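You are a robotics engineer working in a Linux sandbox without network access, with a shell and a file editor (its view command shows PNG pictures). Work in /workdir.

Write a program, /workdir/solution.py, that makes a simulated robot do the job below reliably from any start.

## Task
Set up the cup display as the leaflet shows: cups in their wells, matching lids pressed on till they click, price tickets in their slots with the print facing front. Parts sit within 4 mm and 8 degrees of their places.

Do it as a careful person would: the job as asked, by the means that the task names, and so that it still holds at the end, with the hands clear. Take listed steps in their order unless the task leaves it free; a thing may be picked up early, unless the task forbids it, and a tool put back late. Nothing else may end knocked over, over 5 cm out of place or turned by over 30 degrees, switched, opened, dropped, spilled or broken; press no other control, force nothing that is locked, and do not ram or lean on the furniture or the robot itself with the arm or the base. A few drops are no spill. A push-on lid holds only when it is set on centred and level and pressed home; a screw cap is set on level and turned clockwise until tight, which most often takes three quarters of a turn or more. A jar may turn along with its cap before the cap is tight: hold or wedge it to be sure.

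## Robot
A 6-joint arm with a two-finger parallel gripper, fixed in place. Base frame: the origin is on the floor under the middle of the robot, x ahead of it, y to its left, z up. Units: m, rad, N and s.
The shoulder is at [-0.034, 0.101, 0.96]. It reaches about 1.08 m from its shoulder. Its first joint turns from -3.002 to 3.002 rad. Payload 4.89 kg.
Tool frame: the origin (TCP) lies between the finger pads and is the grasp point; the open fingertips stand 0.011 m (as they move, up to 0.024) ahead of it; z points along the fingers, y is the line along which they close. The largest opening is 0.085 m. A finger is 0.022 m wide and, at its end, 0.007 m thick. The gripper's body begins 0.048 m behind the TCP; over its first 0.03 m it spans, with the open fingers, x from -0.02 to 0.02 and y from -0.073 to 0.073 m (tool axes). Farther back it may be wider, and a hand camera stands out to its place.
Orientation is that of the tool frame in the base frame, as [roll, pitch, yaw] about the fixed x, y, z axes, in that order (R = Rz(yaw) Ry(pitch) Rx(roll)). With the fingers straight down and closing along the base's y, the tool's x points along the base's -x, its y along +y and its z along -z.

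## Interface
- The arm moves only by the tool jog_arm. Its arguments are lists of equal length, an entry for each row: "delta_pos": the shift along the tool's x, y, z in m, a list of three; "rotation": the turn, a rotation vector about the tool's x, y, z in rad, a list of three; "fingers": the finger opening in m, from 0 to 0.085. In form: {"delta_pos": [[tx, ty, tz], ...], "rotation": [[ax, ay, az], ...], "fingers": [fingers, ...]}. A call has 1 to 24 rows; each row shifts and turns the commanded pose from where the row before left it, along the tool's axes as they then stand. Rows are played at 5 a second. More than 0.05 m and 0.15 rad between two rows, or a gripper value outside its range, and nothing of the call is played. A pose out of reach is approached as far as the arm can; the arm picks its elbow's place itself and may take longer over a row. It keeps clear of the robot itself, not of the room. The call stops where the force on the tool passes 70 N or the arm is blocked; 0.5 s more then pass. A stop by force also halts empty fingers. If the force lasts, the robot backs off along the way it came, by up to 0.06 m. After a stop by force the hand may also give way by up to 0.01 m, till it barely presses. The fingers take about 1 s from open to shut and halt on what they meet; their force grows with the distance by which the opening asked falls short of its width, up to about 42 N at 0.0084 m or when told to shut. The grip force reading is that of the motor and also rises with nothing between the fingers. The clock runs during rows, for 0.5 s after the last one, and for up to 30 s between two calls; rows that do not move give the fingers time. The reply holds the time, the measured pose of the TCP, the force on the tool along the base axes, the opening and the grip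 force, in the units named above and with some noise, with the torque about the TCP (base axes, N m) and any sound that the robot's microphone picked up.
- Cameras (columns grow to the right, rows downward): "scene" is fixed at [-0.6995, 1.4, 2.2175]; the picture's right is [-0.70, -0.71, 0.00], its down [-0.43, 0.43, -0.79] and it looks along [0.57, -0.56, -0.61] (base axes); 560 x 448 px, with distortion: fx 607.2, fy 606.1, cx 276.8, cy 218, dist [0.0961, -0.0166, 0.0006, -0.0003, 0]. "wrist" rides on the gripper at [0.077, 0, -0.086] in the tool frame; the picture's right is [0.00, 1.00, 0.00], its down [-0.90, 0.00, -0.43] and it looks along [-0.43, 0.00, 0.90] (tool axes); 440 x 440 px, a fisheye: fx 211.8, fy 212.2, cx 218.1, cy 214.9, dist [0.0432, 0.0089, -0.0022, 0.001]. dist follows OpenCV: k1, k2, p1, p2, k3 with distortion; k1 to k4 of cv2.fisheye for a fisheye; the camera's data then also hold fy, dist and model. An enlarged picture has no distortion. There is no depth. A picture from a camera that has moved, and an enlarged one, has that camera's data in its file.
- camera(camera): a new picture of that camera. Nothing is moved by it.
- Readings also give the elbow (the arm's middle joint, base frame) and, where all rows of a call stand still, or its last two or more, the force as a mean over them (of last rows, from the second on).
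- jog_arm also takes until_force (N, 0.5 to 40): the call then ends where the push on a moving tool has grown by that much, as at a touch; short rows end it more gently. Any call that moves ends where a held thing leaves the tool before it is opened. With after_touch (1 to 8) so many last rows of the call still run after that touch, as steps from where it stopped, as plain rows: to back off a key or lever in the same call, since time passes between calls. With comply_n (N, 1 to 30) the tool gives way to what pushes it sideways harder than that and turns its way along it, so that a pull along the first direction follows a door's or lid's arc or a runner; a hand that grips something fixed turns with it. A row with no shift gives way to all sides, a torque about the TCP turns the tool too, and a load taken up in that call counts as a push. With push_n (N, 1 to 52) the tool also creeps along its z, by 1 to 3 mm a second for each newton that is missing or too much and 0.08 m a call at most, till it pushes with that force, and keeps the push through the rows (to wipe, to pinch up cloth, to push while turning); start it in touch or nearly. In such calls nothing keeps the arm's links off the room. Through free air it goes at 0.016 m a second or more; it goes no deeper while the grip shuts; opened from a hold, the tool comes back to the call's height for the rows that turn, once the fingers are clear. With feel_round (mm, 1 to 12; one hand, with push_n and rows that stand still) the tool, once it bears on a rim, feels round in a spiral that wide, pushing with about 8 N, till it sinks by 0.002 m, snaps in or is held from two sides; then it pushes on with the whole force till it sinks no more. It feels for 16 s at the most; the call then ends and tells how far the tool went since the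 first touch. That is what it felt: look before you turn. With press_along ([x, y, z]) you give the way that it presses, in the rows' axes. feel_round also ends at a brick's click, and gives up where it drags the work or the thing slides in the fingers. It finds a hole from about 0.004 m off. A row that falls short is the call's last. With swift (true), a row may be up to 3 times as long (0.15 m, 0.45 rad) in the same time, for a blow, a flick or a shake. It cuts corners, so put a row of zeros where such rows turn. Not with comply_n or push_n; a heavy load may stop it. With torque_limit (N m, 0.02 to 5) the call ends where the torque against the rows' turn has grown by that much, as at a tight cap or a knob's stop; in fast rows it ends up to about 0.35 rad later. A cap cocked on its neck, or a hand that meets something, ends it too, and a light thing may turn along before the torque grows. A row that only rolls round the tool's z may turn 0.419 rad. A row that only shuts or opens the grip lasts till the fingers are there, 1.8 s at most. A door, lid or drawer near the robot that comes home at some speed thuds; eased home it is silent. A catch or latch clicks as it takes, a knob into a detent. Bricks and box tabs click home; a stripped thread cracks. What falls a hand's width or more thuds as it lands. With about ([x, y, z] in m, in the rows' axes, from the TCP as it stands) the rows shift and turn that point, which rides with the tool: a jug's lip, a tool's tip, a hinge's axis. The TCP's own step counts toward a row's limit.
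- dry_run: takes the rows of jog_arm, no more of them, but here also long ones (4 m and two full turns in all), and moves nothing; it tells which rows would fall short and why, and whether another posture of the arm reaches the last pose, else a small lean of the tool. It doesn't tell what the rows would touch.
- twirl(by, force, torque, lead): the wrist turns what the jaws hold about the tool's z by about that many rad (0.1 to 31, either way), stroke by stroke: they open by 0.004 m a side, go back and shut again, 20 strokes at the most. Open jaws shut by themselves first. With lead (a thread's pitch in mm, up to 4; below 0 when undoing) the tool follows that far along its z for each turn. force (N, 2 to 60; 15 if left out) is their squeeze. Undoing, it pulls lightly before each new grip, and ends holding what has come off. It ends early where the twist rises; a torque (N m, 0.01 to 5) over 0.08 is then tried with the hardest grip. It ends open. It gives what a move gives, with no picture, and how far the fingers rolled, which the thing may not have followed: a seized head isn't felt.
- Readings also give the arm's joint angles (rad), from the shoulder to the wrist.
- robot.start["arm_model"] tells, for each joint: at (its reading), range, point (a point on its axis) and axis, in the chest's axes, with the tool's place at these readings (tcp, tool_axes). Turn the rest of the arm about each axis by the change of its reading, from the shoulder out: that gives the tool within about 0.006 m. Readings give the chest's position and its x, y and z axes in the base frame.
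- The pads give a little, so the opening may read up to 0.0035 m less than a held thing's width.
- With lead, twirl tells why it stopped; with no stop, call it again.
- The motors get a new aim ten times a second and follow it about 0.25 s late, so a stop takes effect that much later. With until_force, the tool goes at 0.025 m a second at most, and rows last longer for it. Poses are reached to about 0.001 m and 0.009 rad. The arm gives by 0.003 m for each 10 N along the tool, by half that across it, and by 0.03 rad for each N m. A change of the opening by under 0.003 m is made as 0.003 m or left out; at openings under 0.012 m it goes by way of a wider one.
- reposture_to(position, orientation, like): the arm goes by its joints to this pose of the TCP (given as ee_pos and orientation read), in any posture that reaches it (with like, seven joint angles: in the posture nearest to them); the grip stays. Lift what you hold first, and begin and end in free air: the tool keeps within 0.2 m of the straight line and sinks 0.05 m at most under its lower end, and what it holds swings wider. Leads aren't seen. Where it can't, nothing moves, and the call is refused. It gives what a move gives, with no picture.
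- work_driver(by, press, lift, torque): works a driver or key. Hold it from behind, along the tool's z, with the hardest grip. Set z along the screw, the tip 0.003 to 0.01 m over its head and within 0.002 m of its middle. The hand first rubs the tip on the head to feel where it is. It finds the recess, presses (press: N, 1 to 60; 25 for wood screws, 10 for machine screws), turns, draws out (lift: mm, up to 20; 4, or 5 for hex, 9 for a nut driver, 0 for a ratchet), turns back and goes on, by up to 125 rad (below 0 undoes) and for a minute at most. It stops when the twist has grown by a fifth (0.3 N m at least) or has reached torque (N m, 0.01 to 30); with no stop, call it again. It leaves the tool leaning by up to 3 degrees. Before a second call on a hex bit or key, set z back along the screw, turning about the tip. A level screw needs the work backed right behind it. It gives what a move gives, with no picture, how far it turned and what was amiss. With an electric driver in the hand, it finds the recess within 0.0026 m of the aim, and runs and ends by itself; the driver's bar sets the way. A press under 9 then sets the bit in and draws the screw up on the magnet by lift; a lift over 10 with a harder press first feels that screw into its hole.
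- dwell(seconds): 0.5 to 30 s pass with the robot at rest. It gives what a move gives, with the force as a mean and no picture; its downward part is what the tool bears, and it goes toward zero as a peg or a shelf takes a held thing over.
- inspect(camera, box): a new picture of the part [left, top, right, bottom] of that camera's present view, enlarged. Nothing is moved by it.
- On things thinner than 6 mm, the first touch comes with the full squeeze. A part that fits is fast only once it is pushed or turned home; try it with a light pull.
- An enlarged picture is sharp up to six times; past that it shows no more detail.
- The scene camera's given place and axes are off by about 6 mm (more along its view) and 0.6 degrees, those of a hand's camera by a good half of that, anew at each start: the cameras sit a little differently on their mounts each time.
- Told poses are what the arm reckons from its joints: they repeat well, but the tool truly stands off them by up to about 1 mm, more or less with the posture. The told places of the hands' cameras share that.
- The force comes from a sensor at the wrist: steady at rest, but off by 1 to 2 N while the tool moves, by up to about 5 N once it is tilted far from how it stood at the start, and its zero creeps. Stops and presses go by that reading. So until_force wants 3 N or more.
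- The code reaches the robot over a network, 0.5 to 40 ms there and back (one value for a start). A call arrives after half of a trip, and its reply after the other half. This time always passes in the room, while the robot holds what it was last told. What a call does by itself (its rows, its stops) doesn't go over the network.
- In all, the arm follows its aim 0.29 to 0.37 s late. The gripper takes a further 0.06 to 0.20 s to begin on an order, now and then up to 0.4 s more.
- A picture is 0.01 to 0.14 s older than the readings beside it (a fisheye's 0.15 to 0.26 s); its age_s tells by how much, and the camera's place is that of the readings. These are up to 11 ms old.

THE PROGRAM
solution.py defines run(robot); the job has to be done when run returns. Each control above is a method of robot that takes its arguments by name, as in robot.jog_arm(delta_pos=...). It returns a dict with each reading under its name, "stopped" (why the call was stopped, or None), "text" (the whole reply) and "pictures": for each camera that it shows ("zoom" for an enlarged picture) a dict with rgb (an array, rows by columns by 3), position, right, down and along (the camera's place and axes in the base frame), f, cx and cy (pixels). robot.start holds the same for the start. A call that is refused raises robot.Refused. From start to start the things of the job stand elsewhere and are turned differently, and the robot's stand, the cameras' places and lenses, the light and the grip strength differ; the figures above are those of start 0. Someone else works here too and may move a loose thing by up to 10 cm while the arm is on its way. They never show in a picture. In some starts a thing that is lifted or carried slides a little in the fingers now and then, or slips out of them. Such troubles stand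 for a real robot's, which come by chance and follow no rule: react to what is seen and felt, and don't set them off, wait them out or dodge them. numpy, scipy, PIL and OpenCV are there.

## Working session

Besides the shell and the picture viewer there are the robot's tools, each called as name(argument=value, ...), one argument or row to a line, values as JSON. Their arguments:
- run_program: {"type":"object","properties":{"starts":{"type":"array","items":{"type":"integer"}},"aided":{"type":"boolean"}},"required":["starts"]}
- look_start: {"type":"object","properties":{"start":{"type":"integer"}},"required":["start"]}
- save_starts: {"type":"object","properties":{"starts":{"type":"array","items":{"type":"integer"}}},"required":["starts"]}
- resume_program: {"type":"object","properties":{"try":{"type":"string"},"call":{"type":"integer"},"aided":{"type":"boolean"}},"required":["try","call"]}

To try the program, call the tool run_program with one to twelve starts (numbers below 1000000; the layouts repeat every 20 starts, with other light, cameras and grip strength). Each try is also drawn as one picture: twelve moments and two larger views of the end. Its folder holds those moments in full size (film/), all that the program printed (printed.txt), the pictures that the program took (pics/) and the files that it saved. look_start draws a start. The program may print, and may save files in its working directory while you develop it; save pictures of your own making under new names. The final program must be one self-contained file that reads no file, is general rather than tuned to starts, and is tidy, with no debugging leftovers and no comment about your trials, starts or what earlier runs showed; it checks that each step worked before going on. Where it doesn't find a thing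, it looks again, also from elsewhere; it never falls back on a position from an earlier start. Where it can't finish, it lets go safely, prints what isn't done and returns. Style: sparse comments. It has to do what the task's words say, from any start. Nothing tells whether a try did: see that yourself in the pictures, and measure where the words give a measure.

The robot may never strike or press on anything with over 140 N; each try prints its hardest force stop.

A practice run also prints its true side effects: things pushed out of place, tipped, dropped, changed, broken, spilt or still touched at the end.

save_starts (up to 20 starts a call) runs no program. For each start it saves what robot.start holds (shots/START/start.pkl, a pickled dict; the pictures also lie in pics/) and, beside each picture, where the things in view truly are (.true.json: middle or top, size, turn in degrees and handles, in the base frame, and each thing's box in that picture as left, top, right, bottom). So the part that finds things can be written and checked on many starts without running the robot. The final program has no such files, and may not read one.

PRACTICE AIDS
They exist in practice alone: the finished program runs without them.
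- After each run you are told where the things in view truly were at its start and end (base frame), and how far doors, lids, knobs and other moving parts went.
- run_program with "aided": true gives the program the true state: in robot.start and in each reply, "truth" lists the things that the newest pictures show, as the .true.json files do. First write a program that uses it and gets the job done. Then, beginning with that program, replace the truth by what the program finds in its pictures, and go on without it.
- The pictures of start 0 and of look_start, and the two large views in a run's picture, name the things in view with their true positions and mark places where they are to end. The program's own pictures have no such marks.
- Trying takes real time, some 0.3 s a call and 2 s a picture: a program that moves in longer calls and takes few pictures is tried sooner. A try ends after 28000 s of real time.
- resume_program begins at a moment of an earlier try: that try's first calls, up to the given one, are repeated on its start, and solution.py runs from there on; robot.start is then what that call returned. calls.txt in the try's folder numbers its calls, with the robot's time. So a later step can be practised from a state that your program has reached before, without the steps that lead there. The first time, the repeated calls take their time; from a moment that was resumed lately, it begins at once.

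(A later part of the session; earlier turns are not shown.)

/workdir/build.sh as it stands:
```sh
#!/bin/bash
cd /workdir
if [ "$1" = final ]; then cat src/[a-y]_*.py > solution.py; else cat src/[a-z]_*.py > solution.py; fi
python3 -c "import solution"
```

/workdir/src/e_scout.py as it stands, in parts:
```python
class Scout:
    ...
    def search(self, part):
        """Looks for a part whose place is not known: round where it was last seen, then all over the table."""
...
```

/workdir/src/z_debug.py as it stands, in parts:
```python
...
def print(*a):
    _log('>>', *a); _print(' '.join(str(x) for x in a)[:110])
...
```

run_program(
  starts=[4,6,15,10],
)

```text
start 4: the program ran to its end; ended at 795 s after 755 calls; force stops 0; side effects: none; picture: runs/034_start4/film.png
truly, at the start (base frame, m): yellow cup middle [0.605, 0.44, 0.749], turned -90.0 degrees; red cup middle [0.502, 0.344, 0.752], turned 43.0 degrees; green cup middle [0.69, 0.357, 0.754], turned -90.0 degrees; orange cup middle [0.52, 0.44, 0.757], turned -90.0 degrees; blue cup middle [0.69, 0.44, 0.76], turned -90.0 degrees; purple cup middle [0.605, 0.357, 0.762], turned -90.0 degrees; yellow price ticket middle [0.517, 0.115, 0.752], turned -90.0 degrees; red price ticket middle [0.517, -0.016, 0.752], turned -90.0 degrees; green price ticket middle [0.517, 0.245, 0.752], turned -90.0 degrees; orange price ticket middle [0.517, -0.081, 0.752], turned -90.0 degrees; blue price ticket middle [0.517, 0.049, 0.752], turned -90.0 degrees; purple price ticket middle [0.517, 0.18, 0.752], turned -90.0 degrees; yellow lid middle [0.515, -0.278, 0.737], turned -90.0 degrees; red lid middle [0.689, -0.278, 0.737], turned -90.0 degrees; green lid middle [0.602, -0.193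, 0.737], turned -90.0 degrees; orange lid middle [0.689, -0.193, 0.737], turned -90.0 degrees
truly, at the end (base frame, m): yellow cup middle [0.671, 0.252, 0.771], turned -90.0 degrees; red cup middle [0.67, 0.183, 0.774], turned 39.0 degrees; green cup middle [0.67, 0.116, 0.776], turned -90.0 degrees; orange cup middle [0.67, 0.048, 0.779], turned -90.0 degrees; blue cup middle [0.67, -0.021, 0.782], turned -90.0 degrees; purple cup middle [0.672, -0.087, 0.784], turned -90.0 degrees; yellow price ticket middle [0.601, 0.252, 0.755], turned -90.0 degrees; red price ticket middle [0.601, 0.183, 0.755], turned -90.0 degrees; green price ticket middle [0.601, 0.116, 0.755], turned -90.0 degrees; orange price ticket middle [0.603, 0.048, 0.755], turned -90.0 degrees; blue price ticket middle [0.601, -0.019, 0.755], turned -90.0 degrees; purple price ticket middle [0.601, -0.088, 0.755], turned -90.0 degrees; yellow lid middle [0.671, 0.252, 0.787], turned -90.0 degrees; red lid middle [0.67, 0.183, 0.792], turned -58.0 degrees; green lid middle [0.67, 0.116, 0.797], turned -90.0 degrees; orange lid middle [0.67, 0.048, 0.803], turned -130.0 degrees
yellow lid: INJECTED lay
yellow lid: the hand has no room to take it
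yellow lid: the hand has no room to take it
green ticket: INJECTED lay
yellow ticket: INJECTED lay
yellow ticket: the hand has no room to take it
The display is set up.

start 6: the program ran to its end; ended at 589 s after 579 calls; force stops 0; side effects: none; picture: runs/034_start6/film.png
truly, at the start (base frame, m): yellow cup middle [0.655, 0.39, 0.749], turned -90.0 degrees; red cup middle [0.57, 0.307, 0.752], turned -90.0 degrees; green cup middle [0.754, 0.321, 0.754], turned -56.0 degrees; orange cup middle [0.561, 0.378, 0.757], turned -9.0 degrees; blue cup middle [0.74, 0.39, 0.76], turned -90.0 degrees; purple cup middle [0.655, 0.307, 0.762], turned -90.0 degrees; yellow price ticket middle [0.567, 0.065, 0.752], turned -90.0 degrees; red price ticket middle [0.567, -0.066, 0.752], turned -90.0 degrees; green price ticket middle [0.567, 0.195, 0.752], turned -90.0 degrees; orange price ticket middle [0.567, -0.131, 0.752], turned -90.0 degrees; blue price ticket middle [0.567, -0.001, 0.752], turned -90.0 degrees; purple price ticket middle [0.567, 0.13, 0.752], turned -90.0 degrees; yellow lid middle [0.565, -0.328, 0.737], turned -90.0 degrees; red lid middle [0.739, -0.328, 0.737], turned -90.0 degrees; green lid middle [0.652, -0.243, 0.737], turned -90.0 degrees; orange lid middle [0.739, -0.243, 0.737], turned -90.0 degrees
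truly, at the end (base frame, m): yellow cup middle [0.721, 0.203, 0.771], turned -90.0 degrees; red cup middle [0.721, 0.134, 0.774], turned -90.0 degrees; green cup middle [0.72, 0.066, 0.776], turned -56.0 degrees; orange cup middle [0.72, -0.001, 0.779], turned -9.0 degrees; blue cup middle [0.721, -0.07, 0.782], turned -91.0 degrees; purple cup middle [0.722, -0.138, 0.784], turned -89.0 degrees; yellow price ticket middle [0.651, 0.201, 0.755], turned -90.0 degrees; red price ticket middle [0.651, 0.134, 0.755], turned -90.0 degrees; green price ticket middle [0.651, 0.066, 0.755], turned -90.0 degrees; orange price ticket middle [0.651, -0.002, 0.755], turned -90.0 degrees; blue price ticket middle [0.651, -0.069, 0.755], turned -90.0 degrees; purple price ticket middle [0.651, -0.137, 0.755], turned -90.0 degrees; yellow lid middle [0.721, 0.203, 0.787], turned -73.0 degrees; red lid middle [0.721, 0.134, 0.792], turned -70.0 degrees; green lid middle [0.72, 0.066, 0.797], turned -90.0 degrees; orange lid middle [0.72, -0.001, 0.803], turned -130.0 degrees
green ticket: INJECTED lay
The display is set up.

start 15: the program ran to its end; ended at 857 s after 836 calls; force stops 0; side effects: none; picture: runs/034_start15/film.png
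truly, at the start (base frame, m): yellow cup middle [0.74, 0.347, 0.749], turned 1.0 degrees; red cup middle [0.67, 0.257, 0.752], turned -90.0 degrees; green cup middle [0.84, 0.257, 0.754], turned -90.0 degrees; orange cup middle [0.67, 0.34, 0.757], turned -90.0 degrees; blue cup middle [0.84, 0.34, 0.76], turned -90.0 degrees; purple cup middle [0.755, 0.257, 0.762], turned -90.0 degrees; yellow price ticket middle [0.667, 0.015, 0.752], turned -90.0 degrees; red price ticket middle [0.667, -0.116, 0.752], turned -90.0 degrees; green price ticket middle [0.667, 0.145, 0.752], turned -90.0 degrees; orange price ticket middle [0.667, -0.181, 0.752], turned -90.0 degrees; blue price ticket middle [0.667, -0.051, 0.752], turned -90.0 degrees; purple price ticket middle [0.667, 0.08, 0.752], turned -90.0 degrees; yellow lid middle [0.681, -0.374, 0.737], turned 92.0 degrees; red lid middle [0.839, -0.378, 0.737], turned -90.0 degrees; green lid middle [0.752, -0.293, 0.737], turned -90.0 degrees; orange lid middle [0.839, -0.293, 0.737], turned -90.0 degrees
truly, at the end (base frame, m): yellow cup middle [0.821, 0.152, 0.771], turned 2.0 degrees; red cup middle [0.82, 0.083, 0.774], turned -86.0 degrees; green cup middle [0.822, 0.015, 0.776], turned -90.0 degrees; orange cup middle [0.822, -0.052, 0.779], turned -88.0 degrees; blue cup middle [0.821, -0.12, 0.782], turned -90.0 degrees; purple cup middle [0.822, -0.187, 0.784], turned -90.0 degrees; yellow price ticket middle [0.751, 0.151, 0.755], turned -90.0 degrees; red price ticket middle [0.751, 0.084, 0.755], turned -90.0 degrees; green price ticket middle [0.751, 0.016, 0.755], turned -90.0 degrees; orange price ticket middle [0.751, -0.051, 0.755], turned -90.0 degrees; blue price ticket middle [0.751,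 -0.12, 0.755], turned -90.0 degrees; purple price ticket middle [0.751, -0.187, 0.755], turned -90.0 degrees; yellow lid middle [0.821, 0.152, 0.787], turned 92.0 degrees; red lid middle [0.82, 0.083, 0.792], turned -89.0 degrees; green lid middle [0.822, 0.015, 0.797], turned -90.0 degrees; orange lid middle [0.822, -0.052, 0.803], turned -128.0 degrees
red lid: INJECTED lay
red lid: the hand has no room to take it
red lid: the hand has no room to take it
red lid: the hand has no room to take it
red lid: the hand has no room to take it
red lid: the hand has no room to take it
orange ticket: INJECTED lay
orange ticket: the hand has no room to take it
The display is set up.

start 10: the program ran to its end; ended at 658 s after 630 calls; force stops 0; side effects: none; picture: runs/034_start10/film.png
truly, at the start (base frame, m): yellow cup middle [0.545, 0.33, 0.749], turned -72.0 degrees; red cup middle [0.47, 0.257, 0.752], turned -90.0 degrees; green cup middle [0.64, 0.257, 0.754], turned -90.0 degrees; orange cup middle [0.47, 0.34, 0.757], turned -90.0 degrees; blue cup middle [0.64, 0.34, 0.76], turned -90.0 degrees; purple cup middle [0.555, 0.257, 0.762], turned -90.0 degrees; yellow price ticket middle [0.467, 0.015, 0.752], turned -90.0 degrees; red price ticket middle [0.467, -0.116, 0.752], turned -90.0 degrees; green price ticket middle [0.467, 0.145, 0.752], turned -90.0 degrees; orange price ticket middle [0.467, -0.181, 0.752], turned -90.0 degrees; blue price ticket middle [0.467, -0.051, 0.752], turned -90.0 degrees; purple price ticket middle [0.467, 0.08, 0.752], turned -90.0 degrees; yellow lid middle [0.465, -0.378, 0.737], turned -90.0 degrees; red lid middle [0.639, -0.378, 0.737], turned -90.0 degrees; green lid middle [0.552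, -0.293, 0.737], turned -90.0 degrees; orange lid middle [0.639, -0.293, 0.737], turned -90.0 degrees
truly, at the end (base frame, m): red cup middle [0.621, 0.084, 0.774], turned -91.0 degrees; green cup middle [0.62, 0.016, 0.776], turned -89.0 degrees; orange cup middle [0.622, -0.053, 0.779], turned -90.0 degrees; blue cup middle [0.621, -0.12, 0.782], turned -90.0 degrees; purple cup middle [0.622, -0.187, 0.784], turned -89.0 degrees; yellow price ticket middle [0.551, 0.152, 0.755], turned -90.0 degrees; red price ticket middle [0.551, 0.084, 0.755], turned -90.0 degrees; green price ticket middle [0.553, 0.015, 0.755], turned -90.0 degrees; orange price ticket middle [0.551, -0.051, 0.755], turned -90.0 degrees; blue price ticket middle [0.551, -0.12, 0.755], turned -90.0 degrees; purple price ticket middle [0.551, -0.187, 0.755], turned -90.0 degrees; yellow lid middle [0.62, 0.152, 0.787], turned -90.0 degrees; red lid middle [0.621, 0.084, 0.792], turned -70.0 degrees; green lid middle [0.62, 0.016, 0.797], turned -172.0 degrees; orange lid middle [0.622, -0.053, 0.803], turned -130.0 degrees; blue lid middle [0.621, -0.12, 0.808], turned -90.0 degrees
green lid: INJECTED lay
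red ticket: INJECTED lay
red ticket: the way was cut short: stopped in row 5: the held thing left the tool; the commanded pose is now t
The display is set up.
```

```bash
cd /workdir; for s in 4 15 10; do echo "== $s"; grep -m1 survey runs/034_start$s/log.txt | cut -c1-70; grep -E "INJECTED|no room|draw_out|search |set_down|close_on False|left the tool" runs/034_start$s/log.txt | cut -c1-150; done; grep -h "pick .*ticket w 0.0[34]" runs/03[234]_*/log.txt | cut -c1-150 | awk '{print $7,$9,$11,$13,$15,$17,$18,$19,$20}' | head -80 > tmp/e.txt; python3 - <<'EOF'
import glob,re
rows=[]
for f in sorted(glob.glob('/workdir/runs/0[23]*_*/log.txt')):
    L=open(f).read().split('\n')
    for i,l in enumerate(L):
        m=re.search(r'pick \w+ ticket w (0\.0[34]\d+) f (\d+) yaw (\S+) lean (\S+) final (\w+) in_hand \[\s*(\S+)\s+(\S+)\s+(\S+)\s*\]',l)
        if m:
            lost=any('left the' in x for x in L[i+1:i+4])
            rows.append((f.split('/')[3][:3],float(m[1]),int(m[2]),int(m[4]),m[5],float(m[6]),float(m[8]),lost))
print(len(rows),sum(r[-1] for r in rows))
for r in rows:
    if r[-1]: print(r)
import numpy as np
for name,sel in (('off>15',lambda r:abs(r[5])>15),('off 8-15',lambda r:8<abs(r[5])<=15),('off<8',lambda r:abs(r[5])<=8),('f<15',lambda r:r[2]<15),('f>=15',lambda r:r[2]>=15),('lean0',lambda r:abs(r[3])<10),('leaned',lambda r:abs(r[3])>=10)):
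    s=[r for r in rows if sel(r)]; print(name,len(s),sum(r[-1] for r in s))
EOF
```

```text
== 4
  [23 32s] survey [669.57  81.71 732.69] [-0.   0.2 -0. ] mount [ 0.46
>> yellow lid: INJECTED lay
  [213 341s] search yellow lid [637.56 218.71 771.19] [-0.  -0.  86.4]
>> yellow lid: the hand has no room to take it
  [223 360s] search yellow lid [637.63 218.75 771.19] [-0.  -0.  51.5]
>> yellow lid: the hand has no room to take it
  [233 380s] search yellow lid [637.62 218.79 771.19] [-0.  0. 53.]
>> green ticket: INJECTED lay
  [317 527s] search green ticket [561.    93.65 733.69] [ 7.7 89.8 -7.7]
  [330 553s] set_down [519.1  439.8  733.69] [ 69.3  69.3 -69.3]
  [338 566s] search green ticket [518.58 439.59 733.69] [ 69.1  69.4 -69.1]
>> yellow ticket: INJECTED lay
  [402 684s] search yellow ticket [602.73 236.84 748.69] [-12.8  89.3  12.8]
>> yellow ticket: the hand has no room to take it
  [407 700s] draw_out from [602.73 236.84 748.69] to [591.25 264.56 748.69] calls 5
  [413 711s] search yellow ticket [591.59 263.11 748.69] [-12.5  89.4  12.5]
  [426 739s] set_down [519.1  439.8  733.69] [ 69.3  69.3 -69.3]
  [435 754s] search yellow ticket [518.85 440.51 733.69] [ 69.4  69.2 -69.4]
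== 15
  [23 32s] survey [821.34 -17.39 732.58] [ 0. -0. -0.] mount [-1.46  0
>> red lid: INJECTED lay
  [193 301s] search red lid [788.83  53.54 770.43] [ -0.    0.  112.9]
>> red lid: the hand has no room to take it
  [216 344s] search red lid [789.05  53.6  771.08] [ -0.   -0.  116.3]
>> red lid: the hand has no room to take it
  [224 360s] search red lid [789.15  53.57 771.08] [-0.  -0.  38.5]
>> red lid: the hand has no room to take it
  [232 376s] search red lid [789.01  53.72 771.08] [ -0.   -0.  119.1]
  [236 384s] close_on False w 0.0592 rise 60
  [247 407s] close_on False w 0.0592 rise 60
  [258 425s] close_on False w 0.0596 rise 60
>> red lid: the hand has no room to take it
  [273 451s] search red lid [788.99  53.68 771.08] [ -0.   -0.  116.4]
  [277 458s] close_on False w 0.0592 rise 60
  [288 482s] close_on False w 0.0596 rise 60
  [299 500s] close_on False w 0.0592 rise 60
>> red lid: the hand has no room to take it
  [314 526s] search red lid [789.12  53.67 771.08] [-0.  -0.  38.9]
>> orange ticket: INJECTED lay
  [379 636s] search orange ticket [754.85 -70.98 748.58] [ 2.5 90.  -2.5]
>> orange ticket: the hand has no room to take it
  [384 652s] draw_out from [754.85 -70.98 748.58] to [743.37 -43.26 748.58] calls 5
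  [391 663s] search orange ticket [747.52 -51.44 748.58] [ 2.9 90.  -2.9]
  [404 689s] set_down [672.18 341.   733.58] [ 69.3  69.3 -69.3]
  [412 702s] search orange ticket [672.39 340.81 733.58] [ 69.   69.5 -69. ]
== 10
  [23 32s] survey [620.83 -17.01 733.09] [0.1 0.1 0.1] mount [ 0.32 -0
>> green lid: INJECTED lay
  [178 288s] search green lid [561.24 -30.28 762.06] [-23.7 -13.8 118.3]
>> red ticket: INJECTED lay
  [306 519s] search red ticket [543.76  58.74 749.09] [ 32.   85.8 -32. ]
  [319 544s] set_down [470.19 257.72 734.09] [ 69.3  69.3 -69.3]
  [327 557s] search red ticket [470.43 258.35 734.09] [ 69.2  69.3 -69.2]
   ! 335 573.0 [0.4722, 0.2344, 0.8388] stopped in row 5: the held thing left the tool; the commande None
>> red ticket: the way was cut short: stopped in row 5: the held thing left the tool; the commanded pose is now the measured one
  [345 591s] search red ticket [471.15 260.67 734.09] [ 72.3  67.3 -72.3]
150 7
('025', 0.044, 14, 0, 'False', -0.13, 21.59, True)
('032', 0.0439, 11, 0, 'False', 10.35, 20.16, True)
('032', 0.0439, 11, 0, 'False', -9.75, 20.13, True)
('033', 0.0442, 17, 0, 'False', 11.02, 20.86, True)
('033', 0.0356, 14, -6, 'False', -20.98, 21.6, True)
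('033', 0.0441, 12, -6, 'False', -20.9, 18.66, True)
('034', 0.0442, 17, -43, 'True', -2.6, 29.46, True)
off>15 11 2
off 8-15 32 3
off<8 107 2
f<15 104 5
f>=15 46 2
lean0 63 6
leaned 87 1
```

```bash
cd /workdir && rm -rf old/src_034 && cp -r src old/src_034 && sed -n 1,270p src/b_vision.py
```

```text
class View:
    """A picture with its camera. The mount is the correction of the camera's told pose."""

    def __init__(self, picture, mount=np.zeros(6), hand=None, opening=WIDE_OPEN, white=np.ones(3)):
        self.picture, self.hand, self.opening, self.white = picture, hand, opening, white
        self.rgb = np.asarray(picture["rgb"])[..., :3].astype(np.float32)
        self.size = np.array(self.rgb.shape[1::-1])
        self.focal = np.array([picture["f"], picture.get("fy", picture["f"])])
        self.centre = np.array([picture["cx"], picture["cy"]]) - 0.5
        axes = Rotation.from_matrix(np.stack([picture[k] for k in ("right", "down", "along")], 1)).as_matrix()
        self.told = Pose(np.array(picture["position"], float), axes)
        self.remount(mount)
        self._labels = self._hand_mask = None

    def remount(self, mount):
        self.camera = self.told @ Pose(mount[:3], turn(mount[3:]))

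    def project(self, points):
        return self.project_local((np.asarray(points) - self.camera.p) @ self.camera.R)

    def project_local(self, q):
        k = self.picture.get("dist")
        if self.picture.get("model") == "fisheye":
            angle = np.arctan2(np.linalg.norm(q[..., :2], axis=-1), q[..., 2])[..., None]
            xy = unit(q[..., :2]) * angle * (1 + sum(c * angle ** (2 * i + 2) for i, c in enumerate(k)))
        else:
            xy = q[..., :2] / np.maximum(q[..., 2:], 1e-3)
            if k is not None:
                r2 = (xy ** 2).sum(-1, keepdims=True)
                xy = xy * (1 + k[0] * r2 + k[1] * r2 ** 2)
        return xy * self.focal + self.centre

    def ray(self, pixels):
        xy = (np.asarray(pixels) - self.centre) / self.focal
        return np.concatenate([xy, np.ones(xy.shape[:-1] + (1,))], -1) @ self.camera.R.T

    def on_level(self, pixels, z):
        ray = self.ray(pixels)
        return self.camera.p + ray * (z - self.camera.p[2]) / np.minimum(ray[..., 2:], -1e-3)

    def scale(self, point):
        """Pixels per metre at this point."""
        return self.focal[0] / max((point - self.camera.p) @ self.camera.R[:, 2], 0.02)

    def inside(self, pixels, border=2):
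        return ((pixels >= border) & (pixels <= self.size - 1 - border)).all(-1)

    def sample(self, image, pixels):
        if not len(pixels):
            return np.zeros(pixels.shape[:-1] + image.shape[2:], image.dtype)
        grid = np.clip(pixels, -1e4, 1e4).astype(np.float32)
        grid = grid[:, None] if grid.ndim == 2 else grid
        values = cv2.remap(image, grid, None, cv2.INTER_LINEAR, borderMode=cv2.BORDER_REPLICATE)
        return values.reshape(pixels.shape[:-1] + image.shape[2:])

    def silhouette(self, *solids, grow=0):
        mask = np.zeros(self.rgb.shape[:2], np.uint8)
        for points in solids:
            pixels = np.clip(self.project(points), -2e4, 2e4)
            cv2.fillConvexPoly(mask, cv2.convexHull(np.round(pixels * 8).astype(np.int32)), 1, shift=3)
        return cv2.dilate(mask, np.ones((2 * grow + 1,) * 2, np.uint8)) if grow else mask

    @property
    def hand_mask(self):
        if self._hand_mask is None:
            pieces = [] if self.hand is None else [self.hand(piece) for piece in hand_pieces(self.opening)]
            self._hand_mask = self.silhouette(*pieces, grow=int(self.focal[0] * 0.005) + 1)
        return self._hand_mask

    @property
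    def labels(self):
        """For each pixel the index of its colour, or -1 for wood, white, grey and black."""
        if self._labels is None:
            balanced = cv2.GaussianBlur(self.rgb, (0, 0), 0.8) / np.float32(255 * self.white)
            hue, saturation, value = cv2.split(cv2.cvtColor(balanced, cv2.COLOR_RGB2HSV))
            saturation = saturation * value / (value + 0.01)

            def distance(shade, low, high):
                angle = np.radians(hue - shade)
                along = saturation * np.cos(angle)
                return np.hypot(saturation * np.sin(angle), along - np.clip(along, low, high))

            distances = [distance(WOOD_HUE, -0.05, 0.56)]
            distances += [distance(shade, low, 1) for shade, low in zip(HUES, LEAST_SATURATION)]
            self._labels = np.where(value > 0.07, np.argmin(distances, 0) - 1, -1)
        return self._labels

    def blobs(self, mask, scale):
        """The patches of a mask, each filled out to its convex hull."""
        mask = mask.astype(np.uint8)
        count, patches = cv2.connectedComponents(cv2.dilate(mask, disc(scale * 0.002 + 2)))
        areas = np.bincount(patches[mask > 0], minlength=count)
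        large = np.flatnonzero(areas > 30e-6 * scale ** 2)
        hulls = [cv2.convexHull(cv2.findNonZero(mask * (patches == i))) for i in large]
        return [cv2.fillConvexPoly(np.zeros_like(mask), hull, 1) for hull in hulls]

    def edges(self, pixels, normals, reach, rising=None):
        """Offset and strength of the best edge along each normal: a change of colour, or a rise in a given image."""
        steps = np.arange(-reach - 2, reach + 2.01, 0.5)
        line = pixels[:, None] + steps[:, None] * normals[:, None]
        across = normals[:, None, ::-1] * [1, -1]
        image = self.rgb if rising is None else np.ascontiguousarray(rising, np.float32)
        profile = sum(self.sample(image, line + k * across) for k in (-1.5, 0, 1.5)) / 3
        slope = 2 * gaussian_filter1d(profile, 1.6, axis=1, order=1)[:, 3:-3]
        if rising is None:
            slope = np.linalg.norm(slope - 0.6 * slope.mean(2, keepdims=True), axis=2)
        middle = slope[:, 1:-1]
        peaks = np.where((middle >= slope[:, :-2]) & (middle > slope[:, 2:]), middle, 0)
        steps, rows = steps[4:-4], np.arange(len(pixels))
        best = (peaks / (1 + (steps / reach) ** 2)).argmax(1)
        a, b, c = (slope[rows, best + i] for i in range(3))
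        return steps[best] + 0.25 * np.clip((a - c) / np.minimum(a - 2 * b + c, -1e-6), -1, 1), peaks[rows, best]


def outline(view, part, pose, hidden=None, count=160):
    """Visible points of a part's outline, in its own frame, with their pixels and outward normals."""
    points = part.shape(pose)
    sunk = points[:, 2] <= part.floor
    pixels = view.project(points)
    order = cv2.convexHull(pixels.astype(np.float32), returnPoints=False)[:, 0]
    start, end = order, np.roll(order, -1)
    sides = pixels[end] - pixels[start]
    lengths = np.linalg.norm(sides, axis=1) + 1e-9
    travelled = (np.arange(count) + 0.5) / count * lengths.sum()
    side = np.minimum(np.searchsorted(np.cumsum(lengths), travelled), len(order) - 1)
    share = 1 - (np.cumsum(lengths)[side] - travelled) / lengths[side]
    world = points[start[side]] + share[:, None] * (points[end[side]] - points[start[side]])
    normals = unit(sides[side][:, ::-1] * [1, -1])
    at = view.project(world)
    normals *= np.sign(((at - pixels.mean(0)) * normals).sum(1, keepdims=True))
    seen = view.inside(at, 4) & ~(sunk[start[side]] & sunk[end[side]])
    seen &= view.sample(view.hand_mask if hidden is None else hidden, at) == 0
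    return pose.inverse(world[seen]), at[seen], normals[seen]


def box_edges(view, part, pose, hidden=None):
    """Like outline, for all of a ticket's edges that face the camera."""
    half, eye = TICKET / 2, pose.inverse(view.camera.p)
    points, directions = [], []
    for axis in range(3):
        u, v = (axis + 1) % 3, (axis + 2) % 3
        for a, b in ((-1, -1), (-1, 1), (1, -1), (1, 1)):
            if a * eye[u] > half[u] + 0.004 * (u == 0) or b * eye[v] > half[v] + 0.004 * (v == 0):
                line = np.zeros((12, 3))
                line[:, u], line[:, v] = a * half[u], b * half[v]
                line[:, axis] = np.linspace(-1, 1, 12) * half[axis] * (0.9 if axis else 0.4)
                points.append(line)
                directions.append(np.tile(np.eye(3)[axis], (12, 1)))
    local, directions = np.vstack(points), np.vstack(directions)
    world = pose(local)
    at = view.project(world)
    normals = unit(view.project(pose(local + 1e-4 * directions)) - at)[:, ::-1] * [1, -1]
    seen = view.inside(at, 4) & (world[:, 2] > part.floor)
    seen &= view.sample(view.hand_mask if hidden is None else hidden, at) == 0
    return local[seen], at[seen], normals[seen]


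def mouth(view, part, pose, hidden=None):
    """The near inner edge of a cup's rim, bright against the dark inside; normals point out of the opening."""
    local = ring(part.radius - RIM_WIDTH, part.height / 2 - 0.3 * RIM_TUBE)
    eye = unit(pose.inverse(view.camera.p))
    local = local[(unit(local[:, :2]) @ unit(eye[:2]) > 0.45) & (eye[2] > 0.5)]
    at = view.project(pose(local))
    along = unit(view.project(pose(local + 1e-3 * np.cross(UP, local))) - at)
    normals = along[:, ::-1] * [1, -1]
    normals *= np.sign(((at - view.project(pose(UP * part.height / 2))) * normals).sum(1, keepdims=True))
    seen = view.inside(at, 4) & (view.sample(view.hand_mask if hidden is None else hidden, at) == 0)
    return local[seen], at[seen], normals[seen]


@dataclass
class Fit:
    pose: Pose
    support: float
    shown: float


def features(view, part, pose, hidden, by_colour):
    """The part's edge points in view, each set with the image in which its edge is a rise, if there is one."""
    if by_colour:
        return [(outline(view, part, pose, hidden), 50 * (view.labels != part.index))]
    if part.kind == "ticket" and abs(unit(pose.inverse(view.camera.p))[0]) < 0.25:
        return [(box_edges(view, part, pose, hidden), None)]
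    found = [(outline(view, part, pose, hidden), None)]
    if part.kind == "cup":
        found.append((mouth(view, part, pose, hidden), view.rgb[..., np.argmax(colour_of(part))]))
    return found


def fit_outline(part, pose, views, spread, axes=np.eye(3), hidden=None, reaches=(6, 4, 2.5, 2, 2), by_colour=False):
    """Lays a part's outline on the edges in the views. Spread: how far it may shift and turn about the axes."""
    prior = pose
    hidden = hidden or [view.hand_mask for view in views]
    basis = np.kron(np.eye(2), axes.T) / np.array(spread)[:, None]
    support = shown = 0.0
    for reach in reaches:
        rows, offsets, total = [], [], 0
        for view, mask in zip(views, hidden):
            for (local, at, normals), rising in features(view, part, pose, mask, by_colour and reach > 3):
                if not len(at):
                    continue
                offset, strength = view.edges(at, normals, reach, rising)
                world = pose(local)
                moves = [view.project(world + 1e-5 * axis) - at for axis in np.eye(3)]
                gradient = np.stack([(move * normals).sum(1) for move in moves], 1) / 1e-5
                found = strength > 1.8
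                rows.append(np.hstack([gradient, np.cross(world - pose.p, gradient)])[found])
                offsets.append(offset[found])
                total += len(at)
        if total < 20 or sum(map(len, offsets)) < 8:
            return Fit(pose, 0.0, 0.0)
        rows, offsets, twist = np.vstack(rows), np.concatenate(offsets), np.zeros(6)
        for width in np.geomspace(reach, reach / 4, 6):
            weights = 0.5 / (1 + ((offsets - rows @ twist) / width) ** 2) ** 2
            twist = np.linalg.solve((rows.T * weights) @ rows + basis.T @ basis,
                                    (rows.T * weights) @ offsets + basis.T @ basis @ pose.twist_to(prior))
        pose = pose.nudged(twist)
        support, shown = (abs(offsets - rows @ twist) < 1).sum() / total, total / 160 / len(views)
    return Fit(pose, support, shown)


def fit_part(part, pose, *arguments, **options):
    """The best of several fits. A standing ticket, whose edges lie close, is tried from several places."""
    best = fit_outline(part, pose, *arguments, **options, by_colour=True)
    for shift, angle in product((0, -0.002, 0.002), (0, -0.06, 0.06)) if part.stands_on_edge(pose) else [(0, 0)]:
        if best.support < 0.92:
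            fit = fit_outline(part, pose @ upright([shift, 0, 0], angle), *arguments, **options)
            best = max(best, fit, key=lambda fit: fit.support)
    return best


def fit_held(part, view, pivot, roll):
    """Fits a held part, which may have slid in the fingers or swung about their closing line through the pivot."""
    hand = view.hand
    best = fit_outline(part, hand @ part.in_hand, [view], (0.001, 0.0007, 0.0007, 0.01, 0.015, roll), hand.R)
    for swing in sorted(np.arange(-6, 7) / (4 if part.kind == "cup" else 8), key=abs):
        swung = hand @ Pose(pivot, turn([0, swing, 0])) @ part.in_hand.shifted(-pivot)
        fit = fit_outline(part, swung, [view], (0.005, 0.0007, 0.005, 0.02, 0.2, roll), hand.R,
                          reaches=(16, 12, 8, 5, 3, 2, 2))
        best = fit if fit.support > best.support + 0.08 else best
        if best.support > (0.6 if part.kind == "cup" else 0.8):
            break
    return best


def support_of(part, pose, views, hidden):
    """The share of the part's edges that the views bear out, when each view may be off by a little."""
    spread = [0.0007] * 3 + [0.002] * 3
    return np.mean([fit_outline(part, pose, [view], spread, hidden=[mask], reaches=(4, 2.5, 2)).support
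                    for view, mask in zip(views, hidden)])


def colour_of(part):
    return cv2.cvtColor(np.float32([[[HUES[part.index], 1, 1]]]), cv2.COLOR_HSV2RGB)[0, 0]


DIRECTIONS = ring(1, 0, 32)[:, :2]


def extent(pixels):
    """How far a set of pixels reaches in each direction."""
    return (pixels @ DIRECTIONS.T).max(-2)


def blob_extent(blob):
    return extent(cv2.convexHull(cv2.findNonZero(blob))[:, 0].astype(float)) + 0.3


def misfit(view, part, poses, reach):
    """For each pose, how badly the part's silhouette matches a blob's extent."""
```

```bash
cd /workdir && sed -n 271,510p src/b_vision.py
```

```text
    points = np.stack([part.shape(pose)[::1 if part.kind == "ticket" else 2] for pose in poses])
    excess = (reach - extent(view.project(points))) / view.scale(poses[0].p) * 1000
    return np.log1p(abs(excess) * np.where(excess > 0, 1.0, 0.5)).mean(1)


def centred_on(view, part, pose, reach):
    """The pose shifted at its height until its silhouette lies on a blob's extent."""
    for width in (1.0, 0.01, 0.003, 0.002):
        excess = reach - extent(view.project(part.shape(pose)))
        weights = 1 / (1 + (np.minimum(excess, 0) / (width * view.scale(pose.p))) ** 2)
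        shift = np.linalg.lstsq(DIRECTIONS * weights[:, None], excess * weights, rcond=None)[0]
        pose = Pose(view.on_level(view.project(pose.p) + shift, pose.p[2]), pose.R)
    return pose


def blob_middle(blob):
    return np.array(cv2.minEnclosingCircle(cv2.findNonZero(blob))[0])


def triangulate(views, pixels):
    """The point nearest to the rays through these pixels, and by how much they miss it."""
    rays = [unit(view.ray(pixel)) for view, pixel in zip(views, pixels)]
    across = np.vstack([np.eye(3) - np.outer(ray, ray) for ray in rays])
    eyes = np.concatenate([a @ view.camera.p for a, view in zip(np.split(across, len(views)), views)])
    point = np.linalg.lstsq(across, eyes, rcond=None)[0]
    return point, np.linalg.norm(across @ point - eyes)


def likely_poses(part, views, blobs, middle, count=6):
    """Distinct poses near the middle in which the part would cast these blobs, whichever way it lies."""
    turns = Rotation.random(4000 if part.kind == "ticket" else 1200, random_state=0).as_matrix()
    local = part.points[::1 if part.kind == "ticket" else 3]
    reaches = [blob_extent(blob) for blob in blobs]
    slopes = [DIRECTIONS @ (view.project(middle + 1e-3 * np.eye(3)) - view.project(middle)).T * 1e3 for view in views]
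    slope = np.vstack([s / view.scale(middle) for s, view in zip(slopes, views)])
    places = np.tile(middle, (len(turns), 1))
    for width in (1.0, 0.004, 0.002, 0.002):
        points = np.maximum(local @ turns.transpose(0, 2, 1) + places[:, None], [-np.inf, -np.inf, part.floor])
        excess = np.hstack([(reach - extent(view.project(points))) / view.scale(middle)
                            for view, reach in zip(views, reaches)])
        weighted = slope.T * (1 / (1 + (np.minimum(excess, 0) / width) ** 2))[:, None]
        places = places + np.linalg.solve(weighted @ slope, weighted @ excess[..., None])[..., 0]
    costs = np.log1p(abs(excess) * np.where(excess > 0, 1000, 500)).mean(1)
    poses = []
    for i in np.argsort(costs)[:150]:
        likeness = [abs(np.diag(pose.R.T @ turns[i])).min() if part.kind == "ticket" else pose.R[:, 2] @ turns[i][:, 2]
                    for pose in poses]
        if len(poses) < count and max(likeness, default=0) < 0.97:
            poses.append(Pose(places[i], turns[i]))
    return poses


def coloured(view, part, pose, hidden=None):
    """Whether most of the part's outline has the part's colour just inside."""
    _, at, normals = outline(view, part, pose, hidden)
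    inset = (0.001 if part.kind == "ticket" else 0.0025) * view.scale(pose.p)
    inside = np.round(at - normals * inset).astype(int).clip(0, view.size - 1)
    return len(at) > 10 and (view.labels[inside[:, 1], inside[:, 0]] == part.index).mean() > 0.5


def levelled(part, pose, level):
    """A pose in which the part all but lies flat, or stands on its foot, is made exactly so."""
    axis = pose.R[:, 0 if part.kind == "ticket" else 2]
    if abs(axis[2]) < np.cos(0.11):
        return pose
    axes = turn(np.cross(axis, UP * np.sign(axis[2]))) @ pose.R
    rest = part.resting(np.r_[pose.p[:2], level], axes)
    return rest if abs(rest.p[2] - pose.p[2]) < 0.003 else Pose(pose.p, axes)


def read_print(part, pose, views, upright_only=False):
    """Of a ticket's four like poses the one that fits its print, whose label is on its upper half."""
    poses = [pose @ Pose(np.zeros(3), np.diag(signs)) for signs in ((1, 1, 1), (1, -1, -1), (-1, -1, 1), (-1, 1, -1))]
    label = corners([-TICKET[0] / 2], np.linspace(-0.016, 0.016, 15), np.linspace(0.002, 0.007, 4))

    def score(pose):
        shares = [(view.sample((view.labels != part.index).astype(np.uint8), view.project(pose(label))) > 0).mean()
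                  for view in views if unit(pose.inverse(view.camera.p))[0] < -0.12]
        return (min(shares) if shares else 0.5) + 0.02 * (pose.R[0, 0] + pose.R[2, 2])

    return max(poses[::2] if upright_only else poses, key=score)


def read_lid(part, pose, views):
    """Of a lid's two like poses the one that fits its looks: its top has a dark groove, its hollow side a light rim."""
    over = Pose(np.zeros(3), np.diag([1.0, -1.0, -1.0]))
    insets = np.array([0.8, 1.4, 2.6, 3.2, 3.8, 5, 5.6, 7]) / 1000
    rings = np.stack([ring(part.radius - inset, LID_HEIGHT / 2) for inset in insets])

    def top_shows(view, pose):
        at = view.project(pose(rings))
        shown = view.inside(at) & (view.sample((view.labels == part.index).astype(np.uint8), at) > 0)
        light = np.log(view.sample(view.rgb, at).max(2) + 5)[:, shown.all(0)]
        rim, groove = light[:2].max(0) - light[2:4].mean(0), light[[4, 7]].mean(0) - light[5:7].min(0)
        return np.clip(groove - rim, -0.15, 0.15).sum()

    heights = [unit(pose.inverse(view.camera.p))[2] for view in views]
    score = sum(height ** 3 * top_shows(view, pose if height > 0 else pose @ over)
                for view, height in zip(views, heights))
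    return pose if score > 0 else pose @ over


def right_way_round(part, pose, views):
    return pose if part.kind == "cup" else (read_lid if part.kind == "lid" else read_print)(part, pose, views)


def ticket_shift(view, pose):
    """How far a ticket that is seen edge-on in the fingers stands from this pose, in its own axes; or None."""
    eye = pose.inverse(view.camera.p)
    end = np.sign(eye[1]) * TICKET[1] / 2
    across, heights = np.linspace(-0.005, 0.005, 101), np.arange(0.015, -0.05, -0.0002)
    patch = view.sample(view.rgb, view.project(pose(corners(across, [end], heights))).reshape(len(across), -1, 2))
    tint = np.log(gaussian_filter1d(patch, 1.5, axis=1) + 15)
    tint -= tint.mean(2, keepdims=True)
    tint -= np.median(tint[[0, -1]], axis=(0, 1))
    middle = 10 + np.convolve(np.linalg.norm(tint[:, :120].mean(1), axis=1), np.ones(21), "valid").argmax()
    strip = tint[middle - 4:middle + 5].mean(0)
    own = np.median(strip[:75], axis=0)
    beyond = np.flatnonzero(strip @ own < 0.45 * own @ own)
    if np.linalg.norm(own) < 0.08 or not len(beyond) or beyond[0] < 20:
        return None
    along = eye[1] + (end - eye[1]) * (eye[2] + TICKET[2] / 2) / (eye[2] - heights[beyond[0]]) - end
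    return np.array([across[middle], along, 0])


def row_y(index):
    return (2.5 - index) * PITCH


def stand_edges(eye, wells):
    """Points on the stand's clear edges for a camera at eye, with normals toward their whiter side (stand frame)."""
    groups = [(ring(WELL_RADIUS[i], UPPER_TIER, 36) + [0, row_y(i), 0], ring(1, 0, 36)) for i in wells]
    along = np.linspace(-0.97, 0.97, 70) * HALF_LENGTH
    if eye[0] > FRONT + 0.002:
        groups.append((corners([FRONT], along, [LOWER_TIER]), [1, 0, 0]))
    if eye[0] < BACK - 0.002:
        groups.append((corners([BACK], along, [UPPER_TIER]), [-1, 0, 0]))
    for side in (-1, 1):
        if side * eye[1] < HALF_LENGTH - 0.002:
            groups.append((corners(np.linspace(-0.03, 0.03, 12), [side * HALF_LENGTH], [UPPER_TIER]), [0, -side, 0]))
            groups.append((corners(np.linspace(-0.08, -0.05, 8), [side * HALF_LENGTH], [LOWER_TIER]), [0, -side, 0]))
        ends = [row_y(i) + side * SLOT_HALF_LENGTH for i in range(6)]
        groups.append((corners([SLOT_X - 0.0004, SLOT_X + 0.0004], ends, [LOWER_TIER]), [0, side, 0]))
    return (np.vstack([points for points, _ in groups]),
            np.vstack([np.broadcast_to(normals, points.shape) for points, normals in groups]))


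def match_stand(view, stand, reach, wells, hidden):
    """The stand's edge points in view, where the picture has their edges, the normals, and which were found."""
    local, outward = stand_edges(stand.inverse(view.camera.p), wells)
    at = view.project(stand(local))
    normals = unit(view.project(stand(local + 1e-4 * np.cross(UP, outward))) - at)[:, ::-1] * [1, -1]
    normals *= np.sign(((view.project(stand(local + 1e-4 * outward)) - at) * normals).sum(1, keepdims=True))
    seen = view.inside(at, 6) & (view.sample(hidden, at) == 0)
    if not seen.any():
        return local[seen], at[seen], normals[seen], np.zeros(0, bool)
    offset, strength = view.edges(at[seen], normals[seen], reach, view.rgb[..., 2])
    return local[seen], at[seen] + offset[:, None] * normals[seen], normals[seen], strength > 2


def slide_stand(view, stand, wells, hidden):
    """The stand's pose as this one view alone has it, up to some centimetres from the guess."""
    local, outward = stand_edges(stand.inverse(view.camera.p), wells)
    offsets = np.linspace(-0.027, 0.027, 37)
    shifts = corners(offsets, offsets, [0])
    blue = cv2.GaussianBlur(view.rgb[..., 2], (0, 0), 2)
    dark, light = (view.project(stand(local + side * outward) + shifts[:, None]) for side in (-0.0012, 0.0012))
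    seen = view.inside(dark) & (view.sample(hidden, dark) == 0)
    scores = (np.clip(view.sample(blue, light) - view.sample(blue, dark), -5, 15) * seen).sum(1)
    return fit_stand([view], stand.shifted(shifts[scores.argmax()]), np.zeros(6), (9, 5), False, wells, [hidden])[0]


def fit_stand(views, stand, mount, reaches, calibrate, wells, hidden, leads=None):
    """The stand's pose, the camera's mount and the share of the stand's edges that the views bear out."""
    spread = np.r_[0.05, 0.05, 0.02, 0.001, 0.001, 0.2, [0.003] * 3, [0.006] * 3]
    x = np.zeros(12 if calibrate else 6)

    def errors(x):
        for view in views if calibrate else ():
            view.remount(mount + x[6:])
        pose = stand.nudged(x[:6])
        return np.concatenate([((view.project(pose(local[found])) - at[found]) * normals[found]).sum(1)
                               for view, (local, at, normals, found) in zip(views, matches)])

    for reach in reaches:
        poses = leads or [stand.nudged(x[:6])] * len(views)
        matches = [match_stand(view, pose, reach, wells, mask) for view, pose, mask in zip(views, poses, hidden)]
        x = least_squares(lambda x: np.r_[errors(x), 0.3 * x / spread[:len(x)]], x, f_scale=reach / 4,
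                          loss="soft_l1" if leads else "cauchy", x_scale=spread[:len(x)], max_nfev=25).x
        leads = None
    support = (abs(errors(x)) < 0.8).sum() / max(sum(len(match[0]) for match in matches), 60)
    return stand.nudged(x[:6]), mount + x[6:] if calibrate else mount, support


def white_of(views, stand):
    """The colour that the white stand has in these views, with a mean of one."""
    top = stand(corners((FRONT + 0.005, BACK - 0.005), (-HALF_LENGTH + 0.01, HALF_LENGTH - 0.01), [UPPER_TIER - 0.008]))
    pixels = np.vstack([view.rgb[(view.silhouette(top) > view.hand_mask)] for view in views])
    pixels = pixels[(pixels.max(1) < 245) & (pixels.min(1) > 70)]
    return np.median(pixels / pixels.mean(1, keepdims=True), axis=0) if len(pixels) else np.ones(3)


def white_oblongs(view, board, wells):
    """Where the stand may be, going by the white oblongs in a wide picture; the likeliest pose first."""
    cell = 0.002
    grid = np.stack(np.meshgrid(np.arange(0.1, 1.25, cell), np.arange(-0.85, 0.85, cell), [board + 0.026],
                                indexing="ij"), -1)[:, :, 0]
    pixels = view.project(grid)
    rgb = view.sample(view.rgb, pixels)
    light = rgb.max(2) + 1
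    pale = (np.ptp(rgb, axis=2) < 0.35 * light) & (light > 70) & view.inside(pixels)
    warmth = (rgb[..., 0] - rgb[..., 2]) / light
    scored = []
    for limit in (-0.04, 0.03, 0.10, 0.17, 0.24, 0.31):
        white = cv2.morphologyEx((pale & (warmth < limit)).astype(np.uint8), cv2.MORPH_OPEN, disc(3))
        for contour in cv2.findContours(white, cv2.RETR_LIST, cv2.CHAIN_APPROX_SIMPLE)[0]:
            box = grid[0, 0, :2] + cv2.boxPoints(cv2.minAreaRect(contour))[:, ::-1] * cell
            short, long = sorted((box[1] - box[0], box[2] - box[1]), key=np.linalg.norm)
            if not (0.36 < np.linalg.norm(long) < 0.52 and 0.09 < np.linalg.norm(short) < 0.18):
                continue
            filled = cv2.contourArea(contour) / np.prod(cv2.minAreaRect(contour)[1])
            for back in (unit(short), -unit(short)):
                guess = upright([*(box.mean(0) - back * (FRONT + BACK) / 2), board], np.arctan2(back[1], back[0]))
                pose, _, support = fit_stand([view], guess, np.zeros(6), (6, 4, 2, 2), False, wells, [view.hand_mask])
                if filled + support > 1.2 and np.linalg.norm(pose.p - guess.p) < 0.04:
                    scored.append((filled + support, pose))
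    poses = []
    for _, pose in sorted(scored, key=lambda entry: -entry[0]):
        if all(np.linalg.norm(pose.twist_to(other)) > 0.1 for other in poses):
            poses.append(pose)
    return poses[:2]
```

```bash
cd /workdir && ./build.sh final && wc -l solution.py && awk 'length>120{print FILENAME": "FNR}' solution.py; grep -nE "pickle|open\(|INJECT|_log|truth|imwrite" solution.py; python3 - <<'EOF'
import ast,re
src=open('/workdir/solution.py').read(); t=ast.parse(src)
names=set()
for n in ast.walk(t):
    if isinstance(n,(ast.FunctionDef,ast.ClassDef)): names.add(n.name)
for n in t.body:
    if isinstance(n,ast.Assign):
        names|={x.id for tg in n.targets for x in ast.walk(tg) if isinstance(x,ast.Name)}
    if isinstance(n,(ast.Import,ast.ImportFrom)): names|={(a.asname or a.name) for a in n.names}
print('used once only:',[n for n in names if len(re.findall(r'\b'+re.escape(n)+r'\b',src))<2])
EOF
grep -n "#" solution.py
```

```text
1816 solution.py
1032:    def in_the_open(self, pose):
1044:            stops = [start, self.in_the_open(start), self.in_the_open(goal), goal]
used once only: ['run', '__matmul__', '__call__']
14:# The leaflet's order, from left to right as seen from the front.
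27:# Stand frame: origin on the board under the middle of the wells, x to the back, y to the left.
54:SETBACKS = (Trouble, ValueError, cv2.error)  # a picture that cannot be evaluated fails the step, too
785:                path.append(start)  # a still row keeps the corner from being cut
793:            # Sent to a pose out of reach, the arm may swing into another posture.
986:                half = np.maximum(size, PAD_HALF_WIDTH) / 2  # nothing may slip between the points of the hand
1260:    # The stand
1314:    # The parts
1482:# By kind: how deep a part goes in, the force that tells of a touch, the step of the search, and how short it may stop.
1487:FRESH_START = 3  # the step of the search before which everything is measured anew
```

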